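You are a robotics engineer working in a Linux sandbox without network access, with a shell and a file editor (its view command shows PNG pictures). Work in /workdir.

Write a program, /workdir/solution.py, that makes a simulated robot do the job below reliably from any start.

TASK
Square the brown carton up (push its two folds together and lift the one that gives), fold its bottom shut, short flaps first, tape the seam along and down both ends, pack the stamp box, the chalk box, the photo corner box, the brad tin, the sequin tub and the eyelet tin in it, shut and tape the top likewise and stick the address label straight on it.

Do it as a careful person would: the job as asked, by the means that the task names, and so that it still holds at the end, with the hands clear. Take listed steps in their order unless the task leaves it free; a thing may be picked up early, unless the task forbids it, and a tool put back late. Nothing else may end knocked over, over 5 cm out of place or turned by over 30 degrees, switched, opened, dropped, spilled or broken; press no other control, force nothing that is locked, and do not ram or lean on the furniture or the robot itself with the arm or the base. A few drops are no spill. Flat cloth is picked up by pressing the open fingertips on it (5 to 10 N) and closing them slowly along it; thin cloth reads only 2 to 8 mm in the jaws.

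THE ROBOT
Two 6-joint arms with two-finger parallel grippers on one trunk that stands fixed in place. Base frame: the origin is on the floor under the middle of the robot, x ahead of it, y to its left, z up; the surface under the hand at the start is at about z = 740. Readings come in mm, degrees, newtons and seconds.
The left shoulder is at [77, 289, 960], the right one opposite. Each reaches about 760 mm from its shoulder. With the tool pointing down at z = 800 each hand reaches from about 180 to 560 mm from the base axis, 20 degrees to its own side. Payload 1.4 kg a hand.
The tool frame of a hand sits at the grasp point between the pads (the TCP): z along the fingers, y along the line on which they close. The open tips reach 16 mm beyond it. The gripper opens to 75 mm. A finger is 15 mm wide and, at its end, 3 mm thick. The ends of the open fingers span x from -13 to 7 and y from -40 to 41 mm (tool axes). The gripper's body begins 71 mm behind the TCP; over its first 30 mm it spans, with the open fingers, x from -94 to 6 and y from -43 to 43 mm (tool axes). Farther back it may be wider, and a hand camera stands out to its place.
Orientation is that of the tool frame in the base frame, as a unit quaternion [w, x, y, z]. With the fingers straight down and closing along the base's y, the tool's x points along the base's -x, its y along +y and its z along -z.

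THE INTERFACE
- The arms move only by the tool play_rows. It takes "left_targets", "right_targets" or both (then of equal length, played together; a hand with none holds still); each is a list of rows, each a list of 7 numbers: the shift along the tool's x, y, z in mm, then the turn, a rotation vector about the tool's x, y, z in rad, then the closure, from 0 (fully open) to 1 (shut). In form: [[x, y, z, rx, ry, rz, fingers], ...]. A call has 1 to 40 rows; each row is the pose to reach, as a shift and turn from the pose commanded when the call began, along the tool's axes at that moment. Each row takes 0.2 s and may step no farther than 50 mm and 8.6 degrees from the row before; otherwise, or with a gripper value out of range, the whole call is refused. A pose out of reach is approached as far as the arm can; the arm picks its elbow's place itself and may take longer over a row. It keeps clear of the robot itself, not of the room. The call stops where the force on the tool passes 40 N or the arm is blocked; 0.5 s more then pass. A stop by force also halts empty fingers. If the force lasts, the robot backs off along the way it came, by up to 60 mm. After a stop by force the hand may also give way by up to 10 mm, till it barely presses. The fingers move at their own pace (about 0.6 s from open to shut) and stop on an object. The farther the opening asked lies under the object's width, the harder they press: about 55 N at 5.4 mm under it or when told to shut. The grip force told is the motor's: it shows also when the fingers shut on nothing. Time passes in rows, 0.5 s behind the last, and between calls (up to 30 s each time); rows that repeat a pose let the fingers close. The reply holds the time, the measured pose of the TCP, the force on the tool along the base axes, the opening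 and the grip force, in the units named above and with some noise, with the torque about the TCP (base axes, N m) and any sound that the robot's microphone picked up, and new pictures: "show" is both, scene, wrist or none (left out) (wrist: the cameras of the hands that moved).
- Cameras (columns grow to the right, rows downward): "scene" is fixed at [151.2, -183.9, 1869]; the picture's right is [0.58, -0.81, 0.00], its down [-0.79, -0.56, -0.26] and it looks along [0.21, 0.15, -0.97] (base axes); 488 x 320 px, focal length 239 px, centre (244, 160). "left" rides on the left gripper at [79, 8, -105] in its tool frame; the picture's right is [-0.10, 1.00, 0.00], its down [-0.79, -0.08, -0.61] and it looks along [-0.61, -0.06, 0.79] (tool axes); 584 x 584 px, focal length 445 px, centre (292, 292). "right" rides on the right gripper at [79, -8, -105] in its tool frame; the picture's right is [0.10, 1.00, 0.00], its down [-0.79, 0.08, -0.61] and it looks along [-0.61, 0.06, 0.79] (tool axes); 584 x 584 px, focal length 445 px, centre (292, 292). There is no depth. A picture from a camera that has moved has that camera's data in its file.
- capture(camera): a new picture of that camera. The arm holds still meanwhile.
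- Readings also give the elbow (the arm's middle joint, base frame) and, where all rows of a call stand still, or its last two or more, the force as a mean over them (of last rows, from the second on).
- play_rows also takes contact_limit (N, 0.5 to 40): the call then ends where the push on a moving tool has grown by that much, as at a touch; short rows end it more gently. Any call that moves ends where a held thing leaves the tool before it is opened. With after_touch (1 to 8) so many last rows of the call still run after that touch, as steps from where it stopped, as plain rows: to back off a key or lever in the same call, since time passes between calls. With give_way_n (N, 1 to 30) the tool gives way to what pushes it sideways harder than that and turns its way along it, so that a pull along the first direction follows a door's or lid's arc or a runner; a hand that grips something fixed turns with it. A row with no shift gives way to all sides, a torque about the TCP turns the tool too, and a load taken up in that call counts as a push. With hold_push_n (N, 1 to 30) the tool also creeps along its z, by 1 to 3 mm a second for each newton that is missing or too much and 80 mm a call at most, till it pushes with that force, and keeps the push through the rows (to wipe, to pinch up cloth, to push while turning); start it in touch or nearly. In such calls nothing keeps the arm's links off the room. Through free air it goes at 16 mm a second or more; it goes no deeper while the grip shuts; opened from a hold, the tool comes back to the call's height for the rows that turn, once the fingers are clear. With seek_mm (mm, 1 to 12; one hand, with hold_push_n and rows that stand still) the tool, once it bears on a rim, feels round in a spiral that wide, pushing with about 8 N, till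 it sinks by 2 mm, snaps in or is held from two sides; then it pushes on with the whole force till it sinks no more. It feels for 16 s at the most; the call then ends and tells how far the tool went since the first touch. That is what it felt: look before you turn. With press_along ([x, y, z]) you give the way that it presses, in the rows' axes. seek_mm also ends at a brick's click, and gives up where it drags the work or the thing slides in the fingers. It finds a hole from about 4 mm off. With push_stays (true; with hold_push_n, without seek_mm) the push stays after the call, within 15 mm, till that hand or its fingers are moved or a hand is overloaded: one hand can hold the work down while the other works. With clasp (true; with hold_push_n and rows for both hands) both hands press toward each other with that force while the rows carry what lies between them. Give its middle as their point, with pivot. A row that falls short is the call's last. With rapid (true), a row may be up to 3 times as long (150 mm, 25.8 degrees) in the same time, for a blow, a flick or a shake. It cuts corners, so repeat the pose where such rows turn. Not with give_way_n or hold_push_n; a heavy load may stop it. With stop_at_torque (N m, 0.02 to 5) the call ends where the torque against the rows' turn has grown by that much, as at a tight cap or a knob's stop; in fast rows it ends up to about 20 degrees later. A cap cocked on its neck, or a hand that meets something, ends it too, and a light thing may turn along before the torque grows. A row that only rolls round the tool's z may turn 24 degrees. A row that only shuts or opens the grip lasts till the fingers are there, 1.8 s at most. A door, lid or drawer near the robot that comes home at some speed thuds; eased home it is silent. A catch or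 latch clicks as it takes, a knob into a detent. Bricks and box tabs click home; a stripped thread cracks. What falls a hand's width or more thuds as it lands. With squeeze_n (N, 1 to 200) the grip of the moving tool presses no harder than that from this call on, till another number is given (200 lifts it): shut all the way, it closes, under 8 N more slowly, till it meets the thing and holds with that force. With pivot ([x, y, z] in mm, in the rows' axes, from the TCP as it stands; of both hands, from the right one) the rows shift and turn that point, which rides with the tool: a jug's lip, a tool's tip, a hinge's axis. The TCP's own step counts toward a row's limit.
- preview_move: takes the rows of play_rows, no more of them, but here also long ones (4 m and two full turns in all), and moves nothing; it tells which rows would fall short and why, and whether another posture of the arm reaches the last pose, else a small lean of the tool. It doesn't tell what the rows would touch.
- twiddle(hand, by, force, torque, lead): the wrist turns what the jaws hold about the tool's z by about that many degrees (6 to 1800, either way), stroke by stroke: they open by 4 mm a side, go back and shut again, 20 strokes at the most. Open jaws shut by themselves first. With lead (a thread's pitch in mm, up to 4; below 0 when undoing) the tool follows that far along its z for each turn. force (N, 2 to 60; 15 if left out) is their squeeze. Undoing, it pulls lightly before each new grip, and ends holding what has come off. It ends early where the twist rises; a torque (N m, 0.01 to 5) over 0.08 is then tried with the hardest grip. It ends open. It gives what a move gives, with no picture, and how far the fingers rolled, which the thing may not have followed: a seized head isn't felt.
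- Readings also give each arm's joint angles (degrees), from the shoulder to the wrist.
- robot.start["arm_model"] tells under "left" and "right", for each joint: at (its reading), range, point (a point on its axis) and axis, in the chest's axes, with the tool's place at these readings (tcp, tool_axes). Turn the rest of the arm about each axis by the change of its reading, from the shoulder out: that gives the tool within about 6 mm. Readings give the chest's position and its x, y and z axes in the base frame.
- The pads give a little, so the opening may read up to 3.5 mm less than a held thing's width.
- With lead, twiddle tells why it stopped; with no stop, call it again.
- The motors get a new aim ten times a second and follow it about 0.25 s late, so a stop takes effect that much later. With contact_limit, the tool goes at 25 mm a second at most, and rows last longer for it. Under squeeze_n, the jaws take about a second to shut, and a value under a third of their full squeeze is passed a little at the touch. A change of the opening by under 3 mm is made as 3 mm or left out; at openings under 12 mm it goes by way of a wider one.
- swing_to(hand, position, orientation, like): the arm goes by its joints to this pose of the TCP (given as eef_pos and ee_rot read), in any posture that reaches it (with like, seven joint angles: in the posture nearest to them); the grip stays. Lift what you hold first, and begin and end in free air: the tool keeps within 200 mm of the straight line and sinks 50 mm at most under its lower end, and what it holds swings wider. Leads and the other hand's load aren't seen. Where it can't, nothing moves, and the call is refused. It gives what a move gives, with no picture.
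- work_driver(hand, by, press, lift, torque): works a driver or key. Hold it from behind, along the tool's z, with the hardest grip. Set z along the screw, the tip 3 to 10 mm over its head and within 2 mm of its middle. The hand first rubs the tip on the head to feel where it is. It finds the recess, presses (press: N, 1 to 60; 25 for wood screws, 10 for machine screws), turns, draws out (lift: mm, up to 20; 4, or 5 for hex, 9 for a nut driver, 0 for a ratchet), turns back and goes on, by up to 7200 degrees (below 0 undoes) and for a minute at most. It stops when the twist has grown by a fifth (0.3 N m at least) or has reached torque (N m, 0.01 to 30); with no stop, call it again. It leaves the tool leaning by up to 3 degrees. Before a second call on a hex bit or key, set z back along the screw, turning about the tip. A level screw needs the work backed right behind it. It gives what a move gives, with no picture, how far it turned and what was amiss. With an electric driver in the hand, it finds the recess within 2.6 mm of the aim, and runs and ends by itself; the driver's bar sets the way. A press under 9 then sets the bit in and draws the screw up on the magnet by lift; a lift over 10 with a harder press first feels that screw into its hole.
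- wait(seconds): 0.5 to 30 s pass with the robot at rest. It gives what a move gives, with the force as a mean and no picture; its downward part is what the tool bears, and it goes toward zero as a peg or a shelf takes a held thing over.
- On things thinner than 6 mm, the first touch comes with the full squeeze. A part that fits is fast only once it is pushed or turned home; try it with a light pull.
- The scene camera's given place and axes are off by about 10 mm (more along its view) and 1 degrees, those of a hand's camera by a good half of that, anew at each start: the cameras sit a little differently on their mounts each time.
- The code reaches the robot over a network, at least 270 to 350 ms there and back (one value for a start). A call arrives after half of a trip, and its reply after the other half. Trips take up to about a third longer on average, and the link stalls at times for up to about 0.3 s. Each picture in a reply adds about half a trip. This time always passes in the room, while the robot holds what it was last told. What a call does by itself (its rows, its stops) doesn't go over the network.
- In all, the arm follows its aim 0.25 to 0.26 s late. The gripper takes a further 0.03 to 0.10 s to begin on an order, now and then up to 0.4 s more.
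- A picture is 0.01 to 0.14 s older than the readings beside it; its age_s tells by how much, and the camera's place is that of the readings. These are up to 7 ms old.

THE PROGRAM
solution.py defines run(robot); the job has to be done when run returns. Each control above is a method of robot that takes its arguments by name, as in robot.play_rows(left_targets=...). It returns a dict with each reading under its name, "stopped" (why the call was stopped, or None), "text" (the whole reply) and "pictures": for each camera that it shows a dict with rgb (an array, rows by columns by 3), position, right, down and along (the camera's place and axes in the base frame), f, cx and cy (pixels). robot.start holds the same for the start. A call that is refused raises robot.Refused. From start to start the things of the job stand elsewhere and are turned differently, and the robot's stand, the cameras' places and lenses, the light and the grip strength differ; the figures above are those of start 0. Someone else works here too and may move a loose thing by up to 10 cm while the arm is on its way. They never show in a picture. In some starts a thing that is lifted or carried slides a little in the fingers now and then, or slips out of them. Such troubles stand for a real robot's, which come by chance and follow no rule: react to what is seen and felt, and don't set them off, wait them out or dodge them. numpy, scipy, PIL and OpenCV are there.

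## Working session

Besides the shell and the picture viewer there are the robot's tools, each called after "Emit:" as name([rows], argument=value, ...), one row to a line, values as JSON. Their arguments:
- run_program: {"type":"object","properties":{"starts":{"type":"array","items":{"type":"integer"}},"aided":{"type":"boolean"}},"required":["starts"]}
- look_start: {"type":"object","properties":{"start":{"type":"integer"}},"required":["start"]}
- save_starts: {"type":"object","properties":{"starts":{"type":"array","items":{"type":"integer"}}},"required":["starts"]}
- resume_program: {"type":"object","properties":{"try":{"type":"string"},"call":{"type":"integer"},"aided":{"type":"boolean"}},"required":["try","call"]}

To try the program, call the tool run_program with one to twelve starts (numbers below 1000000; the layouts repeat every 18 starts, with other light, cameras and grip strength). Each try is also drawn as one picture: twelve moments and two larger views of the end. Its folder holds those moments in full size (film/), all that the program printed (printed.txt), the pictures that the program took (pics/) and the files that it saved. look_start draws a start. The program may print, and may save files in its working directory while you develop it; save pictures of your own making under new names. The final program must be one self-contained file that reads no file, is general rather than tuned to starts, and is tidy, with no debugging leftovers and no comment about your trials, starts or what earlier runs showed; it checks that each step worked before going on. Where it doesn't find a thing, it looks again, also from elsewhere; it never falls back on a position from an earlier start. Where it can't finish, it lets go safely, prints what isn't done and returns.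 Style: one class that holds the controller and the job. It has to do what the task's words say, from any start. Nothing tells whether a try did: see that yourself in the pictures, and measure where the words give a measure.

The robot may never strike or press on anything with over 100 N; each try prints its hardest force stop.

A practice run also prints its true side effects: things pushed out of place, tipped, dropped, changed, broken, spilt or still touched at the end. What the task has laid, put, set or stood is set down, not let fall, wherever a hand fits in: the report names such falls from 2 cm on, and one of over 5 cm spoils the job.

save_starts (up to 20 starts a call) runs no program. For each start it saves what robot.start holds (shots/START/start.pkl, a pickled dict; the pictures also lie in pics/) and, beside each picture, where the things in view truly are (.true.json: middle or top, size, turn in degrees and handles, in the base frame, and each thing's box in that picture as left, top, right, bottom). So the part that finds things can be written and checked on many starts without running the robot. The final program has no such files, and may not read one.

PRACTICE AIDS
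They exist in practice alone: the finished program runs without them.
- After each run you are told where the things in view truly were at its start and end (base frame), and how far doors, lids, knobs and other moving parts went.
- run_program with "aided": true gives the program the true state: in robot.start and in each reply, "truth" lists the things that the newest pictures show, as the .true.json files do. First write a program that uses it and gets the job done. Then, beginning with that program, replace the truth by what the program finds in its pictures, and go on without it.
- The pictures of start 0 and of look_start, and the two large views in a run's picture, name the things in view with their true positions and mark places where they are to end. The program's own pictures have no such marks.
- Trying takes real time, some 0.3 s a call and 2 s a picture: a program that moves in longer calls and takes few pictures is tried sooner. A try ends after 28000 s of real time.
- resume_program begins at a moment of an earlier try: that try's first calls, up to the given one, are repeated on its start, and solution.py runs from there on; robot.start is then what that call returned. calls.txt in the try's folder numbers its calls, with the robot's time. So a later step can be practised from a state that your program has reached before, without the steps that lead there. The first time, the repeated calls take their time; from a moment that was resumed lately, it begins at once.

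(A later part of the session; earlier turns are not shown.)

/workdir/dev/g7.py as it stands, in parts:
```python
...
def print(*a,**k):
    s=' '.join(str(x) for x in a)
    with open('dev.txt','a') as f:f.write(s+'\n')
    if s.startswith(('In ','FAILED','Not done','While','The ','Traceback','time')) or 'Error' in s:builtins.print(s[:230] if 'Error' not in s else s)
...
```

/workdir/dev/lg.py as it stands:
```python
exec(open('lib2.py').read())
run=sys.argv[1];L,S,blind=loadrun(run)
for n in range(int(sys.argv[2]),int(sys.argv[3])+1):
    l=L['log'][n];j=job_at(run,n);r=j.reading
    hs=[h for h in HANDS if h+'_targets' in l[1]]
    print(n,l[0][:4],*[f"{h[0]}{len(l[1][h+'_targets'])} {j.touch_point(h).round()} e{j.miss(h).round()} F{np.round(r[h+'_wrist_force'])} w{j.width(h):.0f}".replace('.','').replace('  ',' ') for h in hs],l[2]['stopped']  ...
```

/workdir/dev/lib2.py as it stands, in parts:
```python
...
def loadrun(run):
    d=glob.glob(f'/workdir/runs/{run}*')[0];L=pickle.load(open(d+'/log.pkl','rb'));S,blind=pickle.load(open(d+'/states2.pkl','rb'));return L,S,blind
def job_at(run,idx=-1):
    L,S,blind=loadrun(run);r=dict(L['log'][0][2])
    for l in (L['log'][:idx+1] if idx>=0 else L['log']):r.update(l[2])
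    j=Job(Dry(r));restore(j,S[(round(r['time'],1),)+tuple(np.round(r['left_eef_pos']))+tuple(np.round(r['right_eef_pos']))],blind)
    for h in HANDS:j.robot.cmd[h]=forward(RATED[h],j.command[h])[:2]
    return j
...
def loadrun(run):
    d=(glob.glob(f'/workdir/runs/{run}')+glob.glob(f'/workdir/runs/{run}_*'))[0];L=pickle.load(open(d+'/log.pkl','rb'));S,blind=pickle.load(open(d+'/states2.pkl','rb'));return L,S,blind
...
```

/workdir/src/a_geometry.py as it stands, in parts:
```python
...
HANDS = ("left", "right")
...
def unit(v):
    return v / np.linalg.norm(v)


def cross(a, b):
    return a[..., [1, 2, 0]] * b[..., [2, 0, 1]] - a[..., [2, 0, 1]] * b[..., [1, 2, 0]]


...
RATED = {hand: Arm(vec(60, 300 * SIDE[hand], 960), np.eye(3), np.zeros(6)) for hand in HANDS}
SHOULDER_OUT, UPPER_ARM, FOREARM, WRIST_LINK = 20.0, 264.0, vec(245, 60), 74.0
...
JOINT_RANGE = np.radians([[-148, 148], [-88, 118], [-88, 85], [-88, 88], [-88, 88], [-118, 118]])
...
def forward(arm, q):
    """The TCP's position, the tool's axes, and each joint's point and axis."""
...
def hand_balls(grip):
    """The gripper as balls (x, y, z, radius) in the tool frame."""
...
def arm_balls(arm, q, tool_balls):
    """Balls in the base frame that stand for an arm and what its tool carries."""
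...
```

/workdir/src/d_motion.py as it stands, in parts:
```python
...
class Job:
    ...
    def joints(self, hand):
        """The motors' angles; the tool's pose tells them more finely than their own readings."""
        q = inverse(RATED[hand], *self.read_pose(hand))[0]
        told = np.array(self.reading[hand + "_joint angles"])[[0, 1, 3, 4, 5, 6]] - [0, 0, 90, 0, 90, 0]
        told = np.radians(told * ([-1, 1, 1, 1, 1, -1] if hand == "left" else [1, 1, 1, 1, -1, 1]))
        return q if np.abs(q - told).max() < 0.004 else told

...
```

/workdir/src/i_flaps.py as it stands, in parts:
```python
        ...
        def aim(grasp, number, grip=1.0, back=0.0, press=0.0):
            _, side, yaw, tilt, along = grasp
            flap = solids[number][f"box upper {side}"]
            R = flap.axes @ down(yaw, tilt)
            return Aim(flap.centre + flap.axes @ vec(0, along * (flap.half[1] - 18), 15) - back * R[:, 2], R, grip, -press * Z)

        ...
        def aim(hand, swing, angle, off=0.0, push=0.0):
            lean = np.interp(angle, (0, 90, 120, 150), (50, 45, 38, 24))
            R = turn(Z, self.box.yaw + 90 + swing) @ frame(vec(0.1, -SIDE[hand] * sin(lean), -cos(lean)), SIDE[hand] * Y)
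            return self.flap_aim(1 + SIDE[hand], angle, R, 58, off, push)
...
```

```bash
cd /workdir/dev; cat > ag2.py <<'E'
exec(open('lib2.py').read())
G=dict(fin=range(24),body=range(24,37),cam=range(37,43),wri=range(43,46),fore=range(46,53),up=range(53,57))
def gaps(j):
    b=[arm_balls(RATED[h],j.command[h],hand_balls(j.aim[h].grip)) for h in HANDS]
    d=cdist(b[0][:,:3],b[1][:,:3])-b[0][:,3:]-b[1][:,3]
    return sorted((round(d[np.ix_(G[a],G[c])].min()),a+'-'+c) for a in G for c in G)[:5],np.degrees(j.command['right']).round(),np.degrees(j.command['left']).round()
for run,n in (('114_start5',404),('116_start8',543),('114_start5',324),('116_start8',582),('116_start7',331),('116_start8',636)):
    print(run,n,*gaps(job_at(run,n)))
L,S,b=loadrun('116_start8')
for n in (543,544,545,546):
    name,kw,r=L['log'][n];print(n,{k:np.round(v,2)[[0,-1]][:,:6].tolist() for k,v in kw.items()},[l for l in r['text'].split('\n') if 'reach' in l][:1])
E
python3 ag2.py | sed 's/  */ /g; s/\. / /g; s/\.\]/]/g' | cut -c1-330
```

```text
114_start5 404 [(30, 'fin-fore'), (97, 'fin-up'), (101, 'body-fore'), (113, 'body-up'), (147, 'fin-wri')] [ 31 37 0 38 39 -48] [-71 -14 38 -31 23 24]
116_start8 543 [(32, 'fin-fore'), (92, 'fin-up'), (103, 'body-fore'), (109, 'body-up'), (143, 'cam-fore')] [ 27 44 13 13 47 -44] [-68 -7 45 -50 21 11]
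114_start5 324 [(16, 'fin-fore'), (94, 'body-fore'), (108, 'fin-up'), (110, 'fin-wri'), (118, 'body-up')] [ 31 31 6 43 29 -45] [-68 -12 41 -37 12 20]
116_start8 582 [(25, 'fin-fore'), (98, 'body-fore'), (100, 'fin-up'), (101, 'body-up'), (133, 'fin-wri')] [ 29 43 11 19 43 -45] [-68 -3 48 -54 24 19]
116_start7 331 [(22, 'fin-fore'), (99, 'fin-up'), (100, 'body-fore'), (126, 'body-up'), (130, 'fin-wri')] [ 35 31 4 41 21 -38] [-72 -18 43 -36 14 29]
116_start8 636 [(37, 'fin-fore'), (110, 'body-fore'), (120, 'fin-up'), (121, 'body-up'), (128, 'fin-wri')] [ 27 41 16 13 45 -43] [-66 -4 51 -58 19 14]
543 {'left_targets': [[-9.63, -4.21, 0.18, 0.02, -0.02, -0.04], [-19.21, -8.38, 0.09, 0.05, -0.03, -0.07]]} ['left hand out of reach, approached as far as the arm can: row 2 (row 2: the arm would meet the other arm; short by 8.0 mm and 2.0 degrees)']
544 {'left_targets': [[-17.76, -13.84, 0.8, 0.03, -0.07, -0.09], [-17.76, -13.84, 0.8, 0.03, -0.07, -0.09]], 'right_targets': [[-6.16, -1.67, -1.02, 0.0, -0.02, -0.01], [-90.23, -15.4, -22.78, 0.02, -0.23, -0.22]]} ['left hand out of reach, approached as far as the arm can: row 1 (row 1: the arm would meet the other arm; short b
545 {'left_targets': [[-17.19, -14.11, 0.4, 0.04, -0.02, -0.07], [-57.68, -8.87, 4.39, 0.05, -0.02, -0.07]]} ['left hand out of reach, approached as far as the arm can: row 1 (row 1: the arm would meet the other arm; short by 19.0 mm and 4.0 degrees)']Traceback (most recent call last):
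  File "/workdir/dev/ag2.py", line 11, in <module>
    name,kw,r=L['log'][n];print(n,{k:np.round(v,2)[[0,-1]][:,:6].tolist() for k,v in kw.items()},[l for l in r['text'].split('\n') if 'reach' in l][:1])
                                     ~~~~~~~~~~~~~^^^^^^^^
IndexError: invalid index to scalar variable.
```

```bash
cd /workdir/dev; cat > ag3.py <<'E'
exec(open('lib2.py').read())
import re
def feat(j):
    p,R,pts,ax=forward(RATED['right'],j.command['right']);pl,Rl=forward(RATED['left'],j.command['left'])[:2]
    e,b=pts[2],pts[3];u=unit(b-e);v=ax[2];w=np.cross(u,v);F=np.array([u,v,w]).T
    return ((pl-e)@F).round(),(Rl[:,2]@F).round(1),round(np.linalg.norm(b-e))
print(FOREARM)
for run,n in (('114_start5',404),('116_start8',543)):print('FAIL',*feat(job_at(run,n)))
o=[]
for run in '114_start5 114_start2 114_start3 114_start6 116_start8 116_start7 116_start4 116_start1 116_start5'.split():
    t=open(f'../runs/{run}/dev.txt').read()
    for m in re.finditer(r'    (\d+) \(-13[01], -4[46]\)',t):
        n=int(m[1]);F=[feat(job_at(run,k)) for k in range(n+2,n+10)];f=min(F,key=lambda f:np.hypot(*f[0][1:]));o.append((np.hypot(*f[0][1:]),run,n,f))
for d,run,n,f in sorted(o,key=lambda x:x[0])[:9]:print(round(d),run,n,*f)
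E
python3 ag3.py | sed 's/  */ /g; s/\. / /g; s/\.\]/]/g' | cut -c1-330
```

```text
[245 60]
FAIL [113 78 37] [ 0.1 -1 0.2] 252
FAIL [98 82 46] [ 0.1 -0.9 0.3] 252
61 114_start2 392 [185 61 -5] [ 0 -1 0.2] 252
62 114_start5 318 [157 62 -7] [ 0.1 -1 0.2] 252
69 114_start3 410 [143 69 2] [ 0 -1 0.1] 252
71 114_start6 208 [153 63 -32] [-0.1 -1 -0.1] 252
71 114_start3 247 [144 71 8] [-0.1 -1 0.1] 252
72 116_start7 326 [131 72 -6] [-0.1 -1 -0 ] 252
73 114_start2 323 [166 73 -5] [-0 -1 0.1] 252
74 114_start6 497 [143 74 3] [ 0.1 -1 0.1] 252
77 116_start8 576 [136 75 16] [ 0.1 -0.9 0.3] 252
```

```bash
cd /workdir/dev; grep -h "TEXT.*reach" ../runs/116_start[25]/dev.txt | cut -c1-230; n=$(grep -m1 "TEXT.*reach" ../runs/116_start2/dev.txt | awk '{print $2}'); python3 lg.py 116_start2 $((n-4)) $((n+1)) | cut -c1-150; python3 - <<E
exec(open('lib2.py').read())
for run,n in (('116_start2',$n),('116_start2',$n-1)):
    j=job_at(run,n);print(np.degrees(j.command['right']).round(1),np.degrees(j.joints('right')).round(1))
print(np.degrees(JOINT_RANGE).round(1).tolist())
E
sed -n '40,130p' ../src/g_handle.py
```

```text
  TEXT 303 right hand out of reach, approached as far as the arm can: row 10 (row 10: the arm would meet the robot's body; short by 11.0 mm and 1.0 degrees)
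  TEXT 314 right hand out of reach, approached as far as the arm can: row 10 (row 10: the arm would meet the robot's body; short by 6.0 mm and 1.0 degrees)
  TEXT 325 right hand out of reach, approached as far as the arm can: row 10 (row 10: the arm would meet the robot's body; short by 7.0 mm and 1.0 degrees)
  TEXT 336 right hand out of reach, approached as far as the arm can: row 10 (row 10: the arm would meet the robot's body; short by 9.0 mm and 1.0 degrees)
  TEXT 172 right hand out of reach, approached as far as the arm can: row 1 (row 1: the arm can't take that pose from this posture; short by 0.0 mm and 3.0 degrees)
299 play r10 [ 274 -112 1021] e[-2 2 2] F[-4 -4 -5] w75 
300 capt 
301 capt 
302 play l11 [257 338 949] e[-1 -2 -0] F[-0 -0 3] w75 
303 play r13 [ 206 -373 817] e[-0 0 0] F[ 4 2 -2] w14 
304 play l2 [257 338 948] e[-0 -0 0] F[-1 0 2] w75 r2 [ 208 -373 817] e[ 2 -0 0] F[ 3 2 -2] w14 
[  2.9  -2.1  59.   39.3 -16.2 -53.4] [  3.6  -1.1  58.3  40.6 -15.  -51.6]
[42.2  3.3 -3.2 77.7  4.3 -4. ] [42.4  2.6 -2.8 77.1  3.4 -4.5]
[[-148.0, 148.0], [-88.0, 118.0], [-88.0, 85.0], [-88.0, 88.0], [-88.0, 88.0], [-118.0, 118.0]]
        self.grip(hand, grip, squeeze_n=200)
        self.held[hand], self.contact[hand] = NOTHING, FINGERTIP

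    # The items.

    @staticmethod
    def item_grasp(name, centre, yaw, tilt):
        item, R = ITEMS[name], down(yaw, tilt)
        pads = centre + (item.size[2] / 2 - 12) * Z + (8 * np.tan(np.radians(tilt)) - item.behind) * heading(yaw)
        return pads - 12 * R[:, 2], R

    def grasp_rooms(self, hand, name):
        """A function of an item's middle and the tool's yaw and tilt that yields the room on the way down to it."""
        grip = opening(ITEMS[name].size[1] + 24)
        room, over_table = self.room(hand, grip, (name, "table"), True), self.room(hand, grip, (name,), True)

        def rooms(*grasp):
            p, R = self.item_grasp(name, *grasp)
            yield over_table(p, R) + 10
            yield from (room(p + up * Z, R) for up in (0, 70, 35))
        return rooms

    def plan_grasp(self, name, block):
        """The hand, yaw and tilt for taking an item, as near as can be to the tilt that packs it level; and their room."""
        rooms = {hand: self.grasp_rooms(hand, name) for hand in HANDS}
        yaws = range(-180, 180, 10) if is_round(name) else (yaw_of(block), yaw_of(block) + 180)
        options = [(0.25 * abs(tilt - ITEMS[name].tilt) + 6 * (SIDE[hand] * (block.centre[1] - 100) < 0), (hand, yaw, tilt))
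                   for hand in HANDS for yaw in yaws for tilt in range(-12, 61, 3)]
        return roomiest(options, lambda grasp: rooms[grasp[0]](block.centre, *grasp[1:]), 14)

    def table_room(self, name, block, spaces=(), slack=0.0):
        """How clear a thing that lay like that would be of the others, of some spaces and, with some slack, of the table's edge."""
        rim, others = footprint_balls(block), [block for key, block in self.blocks.items() if not key.startswith((name, "table"))]
        return min(gap_to_blocks(rim, stacked([*others, *spaces])), rim[:, 0].min() - self.mat[0] + EDGE_BEFORE_MAT + slack)

    def shift_item(self, name):
        """Drags an item under two fingertips to a place where the fingers can get round it."""
        block, grip = self.blocks[name], opening(14)
        rooms = {hand: self.room(hand, grip, (name,), True) for hand in HANDS}
        shifted = lambda shift: block._replace(centre=block.centre + shift)

        def aim(yaw, tilt, shift, push=NO_PUSH):
            return Aim(tip_at(block.centre + block.half[2] * Z + shift, down(yaw, tilt)), down(yaw, tilt), grip, push)

        def plan_press(shift):
            options = [(0.1 * abs(tilt), (hand, yaw, tilt)) for hand in HANDS for yaw in range(-120, 121, 20) for tilt in range(-20, 46, 5)]
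            return roomiest(options, lambda way: (rooms[way[0]](*aim(*way[1:], at)) for at in (0, shift, 45 * Z, shift + 45 * Z)), 14)

        def shift_rooms(shift):
            yield from (self.table_room(name, shifted(part * shift)) + 12 * (1 - part) for part in (1, 0.7, 0.4))
            yield self.plan_grasp(name, shifted(shift))[1]
            yield plan_press(shift)[1]
        options = [(0.04 * length, length * heading(way)) for length in (45, 70, 100, 130) for way in range(0, 360, 20)]
        shift, room = roomiest(options, shift_rooms, 14)
        if room < 1:
            raise Trouble(f"the {name} is out of reach")
        hand, *lean = plan_press(shift)[0]
        self.rest(OTHER[hand])
        self.travel(hand, *aim(*lean, 45 * Z)[:3])
        self.go(hand, aim(*lean, 4 * Z), aim(*lean, 0, -3 * Z), speed=60, exact=True)
        self.go(hand, *[aim(*lean, part * shift, unit(shift) - 3 * Z) for part in (0.2, 1)], speed=40, rest=2)
        self.go(hand, aim(*lean, shift), aim(*lean, shift + 45 * Z), speed=80)
        self.blocks[name] = shifted(shift)
        self.search(name)

    def reach_for(self, name):
        """The hand, yaw and tilt for taking an item, which is first dragged clear where it must be."""
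        if name not in self.blocks:
            self.search(name)
        for _ in range(3):
            grasp, room = self.plan_grasp(name, self.blocks[name])
            if room > 3:
                return grasp
            self.shift_item(name)
        raise Trouble(f"the {name} is out of reach")

    def take_item(self, name):
        """Lifts an item, and gives the hand and its tilt."""
        def plan():
            hand, *lean = self.reach_for(name)
            return hand, *self.item_grasp(name, self.blocks[name].centre, *lean)
        hand, width = self.carrier(name), ITEMS[name].size[1]
        if not hand:
            hand = self.approach(name, plan, opening(width + 24))
            self.seize(hand, name, width, 25)
            p, R = self.pose(hand)
            axes = R.T @ frame(Z, cross(R[:, 1], Z))
            self.hold(hand, name, (self.blocks[name].centre - p) @ R * [1, 0, 1], axes, item_balls(name), 0.6, np.zeros(3))
            self.go(hand, Aim(self.aim[hand].p + 70 * Z), speed=100)
        return hand, np.degrees(np.arcsin(self.held[hand].axes[2, 0]))
```

```bash
cd /workdir; wc -l src/*.py; cat src/a_geometry.py
```

```text
   308 src/a_geometry.py
    77 src/b_sight.py
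   147 src/c_things.py
   268 src/d_motion.py
   219 src/e_look.py
   109 src/f_find.py
   246 src/g_handle.py
   150 src/h_carton.py
   168 src/i_flaps.py
   175 src/j_tape.py
    50 src/k_pack.py
    89 src/l_label.py
    76 src/y_job.py
     4 src/z_run.py
  2086 total
"""Erects, packs, tapes and labels a carton with two soft arms."""
import re
from collections import namedtuple
from contextlib import suppress
from copy import copy
from functools import lru_cache, partial
from itertools import product

import cv2
import numpy as np
from scipy import ndimage
from scipy.spatial.distance import cdist
from scipy.spatial.transform import Rotation

# Lengths are in mm, forces in N and angles in degrees; only the joints' angles are in rad.
HANDS = ("left", "right")
OTHER = {"left": "right", "right": "left"}
SIDE = {"left": 1, "right": -1}
X, Y, Z = np.eye(3)
TABLE = 740.0


def vec(*values):
    return np.array(values, float)


def unit(v):
    return v / np.linalg.norm(v)


def cross(a, b):
    return a[..., [1, 2, 0]] * b[..., [2, 0, 1]] - a[..., [2, 0, 1]] * b[..., [1, 2, 0]]


def sin(degrees):
    return np.sin(np.radians(degrees))


def cos(degrees):
    return np.cos(np.radians(degrees))


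def heading(degrees):
    return vec(cos(degrees), sin(degrees), 0)


def wrap(degrees, period=360.0):
    return (degrees + period / 2) % period - period / 2


def turn(axis, degrees=1.0):
    """The rotation about an axis, by the axis' length times the angle."""
    return cv2.Rodrigues(np.radians(axis * degrees))[0]


def rotvec(R):
    return Rotation.from_matrix(R).as_rotvec()


def angle_between(Ra, Rb):
    return np.degrees(np.linalg.norm(rotvec(Ra @ Rb.T)))


def frame(z, x):
    """Axes with the given z and an x as near as can be to the one given."""
    z = unit(z)
    x = unit(x - z * (x @ z))
    return np.column_stack([x, cross(z, x), z])


def down(yaw=0.0, tilt=0.0, side=0.0):
    """Fingers down, then swung left by side, forward by tilt and turned by yaw."""
    return turn(Z, yaw) @ turn(-Y, tilt) @ turn(X, side) @ np.diag([-1.0, 1.0, -1.0])


def climb(score, start, spread, random, rounds=12, size=30):
    """The best parameters that a shrinking cloud of random tries finds, and their score."""
    best = middle = np.array(start, float)
    top, spread = score(best), np.array(spread, float)
    for _ in range(rounds):
        tries = middle + spread * random.standard_normal((size, len(best)))
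        scores = np.array([score(t) for t in tries])
        elite = tries[np.argsort(-scores)[:size // 5]]
        if scores.max() > top:
            best, top = elite[0], scores.max()
        spread = 0.5 * spread + 0.425 * np.sqrt(((elite - middle) ** 2).mean(axis=0))
        middle = (elite.sum(axis=0) + best) / (len(elite) + 1)
    return best, top


def best_climb(score, starts, *how):
    return max((climb(score, start, *how) for start in starts), key=lambda found: found[1])


def roomiest(options, rooms, enough=30.0):
    """Of (cost, option) pairs, the option whose least room, up to enough, outweighs its cost most; and that room."""
    best, top, best_room = None, -np.inf, -np.inf
    for cost, option in sorted(options, key=lambda pair: pair[0]):
        least, worth = enough, enough - cost
        for room in rooms(option) if worth > top else ():
            least = min(least, room)
            worth = min(least, 6 * least - 20) - cost
            if worth <= top:
                break
        if worth > top:
            best, top, best_room = option, worth, least
    return best, best_room


def settle(misses, start, leeway, scales):
    """Parameters that shrink the misses, with ever less regard for far ones, each within its leeway of the start."""
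    x = start = np.array(start, float)
    stiffness = 1 / np.array(leeway, float) ** 2
    for scale in scales:
        miss = misses(x)
        slopes = np.array([(misses(x + 0.01 * step) - miss) / 0.01 for step in np.eye(len(x))])
        weighted = slopes / (1 + (miss / scale) ** 2) ** 2
        x = x - np.linalg.solve(weighted @ slopes.T + np.diag(stiffness), weighted @ miss + stiffness * (x - start))
    return x


# ------------------------------------------------------------------------ the arms

# An arm stands on a base with axes of its own, and its joints truly stand off their readings by zero.
# The joints are the base's yaw, three pitches, and the wrist's yaw and roll.
Arm = namedtuple("Arm", "base axes zero")
RATED = {hand: Arm(vec(60, 300 * SIDE[hand], 960), np.eye(3), np.zeros(6)) for hand in HANDS}
SHOULDER_OUT, UPPER_ARM, FOREARM, WRIST_LINK = 20.0, 264.0, vec(245, 60), 74.0
TCP_FROM_WRIST = vec(44, 0, 166.3)
JOINT_RANGE = np.radians([[-148, 148], [-88, 118], [-88, 85], [-88, 88], [-88, 88], [-118, 118]])
TOOL_AT_ZERO = np.column_stack([-Z, Y, X])
FINGERTIP, LOWER_TIP = vec(0, 0, 16), vec(0, -30, 16)


def spin(axis, rad):
    c, s = np.cos(rad), np.sin(rad)
    i, j = (axis + 1) % 3, (axis + 2) % 3
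    R = np.eye(3)
    R[i, i] = R[j, j] = c
    R[j, i], R[i, j] = s, -s
    return R


def forward(arm, q):
    """The TCP's position, the tool's axes, and each joint's point and axis."""
    q = q + arm.zero
    R1 = arm.axes @ spin(2, q[0])
    R2, R3, R4 = (R1 @ spin(1, pitch) for pitch in np.cumsum(q[1:4]))
    R5 = R4 @ spin(2, q[4])
    R = R5 @ spin(0, q[5]) @ TOOL_AT_ZERO
    shoulder = arm.base + R1[:, 0] * SHOULDER_OUT
    elbow = shoulder + R2[:, 2] * UPPER_ARM
    bend = elbow + R3[:, ::2] @ FOREARM
    wrist = bend + R4[:, 0] * WRIST_LINK
    points = np.array([arm.base, shoulder, elbow, bend, wrist, wrist])
    axes = np.array([R1[:, 2], R1[:, 1], R1[:, 1], R1[:, 1], R4[:, 2], R5[:, 0]])
    return wrist + R @ TCP_FROM_WRIST, R, points, axes


def joint_room(q):
    return np.degrees(min((q - JOINT_RANGE[:, 0]).min(), (JOINT_RANGE[:, 1] - q).min()))


def inverse(arm, p, R):
    """Joint angles for a pose, and the room to the nearest limit in degrees (below 0: out of reach)."""
    w = (p - R @ TCP_FROM_WRIST - arm.base) @ arm.axes
    bearing = np.arctan2(w[1], w[0])
    local = spin(2, -bearing) @ arm.axes.T @ R @ TOOL_AT_ZERO.T
    yaw = np.arcsin(min(1.0, max(-1.0, local[1, 0])))
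    pitch = (np.arctan2(-local[2, 0], local[0, 0]) + np.pi / 2) % (2 * np.pi) - np.pi / 2
    roll = np.arctan2(-local[1, 2], local[1, 1])
    out = np.hypot(w[0], w[1]) - SHOULDER_OUT - WRIST_LINK * np.cos(pitch)
    up = w[2] + WRIST_LINK * np.sin(pitch)
    fore, span = np.hypot(*FOREARM), np.hypot(out, up)
    bend = np.arccos(min(1.0, max(-1.0, (span ** 2 - UPPER_ARM ** 2 - fore ** 2) / (2 * UPPER_ARM * fore))))
    shoulder = np.arctan2(out, up) - np.arctan2(fore * np.sin(bend), UPPER_ARM + fore * np.cos(bend))
    elbow = bend - np.arctan2(*FOREARM)
    q = vec(bearing, shoulder, elbow, pitch - shoulder - elbow, yaw, roll) - arm.zero
    return q, min(joint_room(q), (UPPER_ARM + fore - 4 - span) / 2)


def torques(arm, q, point, force):
    """What a force at a point of the tool does to the joints, in N mm."""
    p, R, points, axes = forward(arm, q)
    return (cross(p + R @ point - points, force) * axes).sum(axis=1)


def opening(width):
    """The closure that opens the fingers to a width."""
    return max(0.0, 1 - width / 75)


def tip_at(point, R):
    """The TCP's position that puts the shut fingertips at a point."""
    return point - R @ FINGERTIP


# ---------------------------------------------------------------------- free space

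# A solid that the arms keep clear of: its middle, its axes and half of its size along them.
Block = namedtuple("Block", "centre axes half")
ROBOT_BLOCKS = [Block(vec(0, 0, 860), np.eye(3), vec(155, 420, 32)), Block(vec(0, 0, 1300), np.eye(3), vec(45, 45, 500))]
CUBE = np.array(list(product((-1.0, 1.0), repeat=3)))
NO_BALLS = np.zeros((0, 4))


def corners(block):
    return block.centre + (CUBE * block.half) @ block.axes.T


def stacked(blocks):
    return Block(*(np.array(field) for field in zip(*blocks)))


ROBOT = stacked(ROBOT_BLOCKS)


def moved(balls, p, R):
    return np.column_stack([p + balls[:, :3] @ R.T, balls[:, 3]])


@lru_cache(maxsize=None)
def hand_balls(grip):
    """The gripper as balls (x, y, z, radius) in the tool frame."""
    finger = [(1, 0, 11, 5), (-5, 1, -3, 8), (-4, 2, -22, 10), (-24, 2, -22, 10), (-6, 6, -42, 12),
              (-30, 6, -42, 12), (-52, 7, -48, 11)] + [(x, 16, -62, 9) for x in (-87, -66, -45, -24, -2)]
    balls = [(x, side * (37.5 * (1 - grip) + out), z, r) for side in (-1, 1) for x, out, z, r in finger]
    balls += [(x, y, -78, 15) for x in (-8, -44, -80) for y in (-28, 0, 28)] + [(-80, 0, -103, 15)]
    balls += [(-44, 0, z, 30) for z in (-105, -135, -166)] + [(x, 0, -123, 8) for x in (5, 25, 45, 65)]
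    return np.array(balls + [(86, 8, -118, 15), (86, -8, -118, 15)], float)


def arm_balls(arm, q, tool_balls):
    """Balls in the base frame that stand for an arm and what its tool carries."""
    p, R, points, axes = forward(arm, q)
    _, shoulder, elbow, bend, wrist, _ = points
    fore = bend - elbow
    knee = elbow + FOREARM[1] * (FOREARM[1] * fore + FOREARM[0] * cross(fore, axes[2])) / (fore @ fore)
    centres = np.vstack([wrist + 40 * axes[4], wrist + 75 * axes[4], (wrist + bend) / 2,
                         knee + np.outer(np.arange(7) / 6, bend - knee),
                         shoulder + np.outer((0.4, 0.6, 0.8, 1.0), elbow - shoulder)])
    return np.vstack([moved(tool_balls, p, R), np.column_stack([centres, [31] * 2 + [35] * 12])])


def gap_to_blocks(balls, blocks):
    """The least distance between the balls and the stacked blocks; below 0 where they overlap."""
    out = np.abs((balls[:, :3] - blocks.centre[:, None]) @ blocks.axes) - blocks.half[:, None]
    distance = np.sqrt((np.maximum(out, 0) ** 2).sum(axis=2)) + np.minimum(out.max(axis=2), 0)
    return (distance - balls[:, 3]).min()


def gap_between(a, b):
    return (cdist(a[:, :3], b[:, :3]) - a[:, 3:] - b[:, 3]).min()


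def gap_to_robot(arm, balls):
    """How clear an arm's balls are of the robot's body, and its hand of its own shoulder and upper arm."""
    upper = np.vstack([balls[-4:] + [0, 0, 0, 15], [*(arm.base + 15 * X), 62]])
    return min(gap_to_blocks(balls, ROBOT) - 10, gap_between(balls[:-14], upper))


def find_way(start, goal, gap, random, margin=22.0):
    """Joint angles that lead from start to goal with room to spare, by two trees that grow together."""
    reach = np.array([450.0, 450, 350, 250, 200, 110])
    ends = [(q, gap(q) - 2) for q in (start, goal)]

    def span(a, b):
        return np.linalg.norm((a - b) * reach, axis=-1)

    def advance(a, b):
        """The farthest free place on the straight way from a to b."""
        count = int(span(a, b) / 14) + 1
        for i in range(1, count + 1):
            q = a + (b - a) * i / count
            if gap(q) < min([margin] + [room + 0.2 * span(q, end) for end, room in ends]):
                return a + (b - a) * (i - 1) / count
        return b

    if advance(start, goal) is goal:
        return [start, goal]
    trees = [[[start]], [[goal]]]
    for attempt in range(1500):
        spread = random.uniform(0.05, 0.7)
        target = start + (goal - start) * random.choice([0, random.random(), 1]) + random.normal(0, spread, 6)
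        target = np.clip(target, JOINT_RANGE[:, 0] + 0.08, JOINT_RANGE[:, 1] - 0.08)
        target[2] = max(target[2], -1.0)
        branches = []
        for tree in trees[::1 if attempt % 2 else -1]:
            branch = tree[np.argmin(span(np.array([b[-1] for b in tree]), target))]
            wanted, target = target, advance(branch[-1], target)
            branches.append(branch + [target])
            if span(branch[-1], target) > 1:
                tree.append(branches[-1])
        if target is wanted:
            first, second = branches[::1 if attempt % 2 else -1]
            way = first + second[-2::-1]
            for _ in range(60):
                i = random.integers(len(way) - 2)
                k = random.integers(i + 1, len(way) - 1)
                a, b = (way[n] + random.random() * (way[n + 1] - way[n]) for n in (i, k))
                if advance(a, b) is b:
                    way = way[:i + 1] + [a, b] + way[k + 1:]
            short = [start]
            while len(way) > 1:
                way = way[next((k for k in range(len(way) - 1, 1, -1) if advance(way[0], way[k]) is way[k]), 1):]
                short.append(way[0])
            return short
    return None
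```

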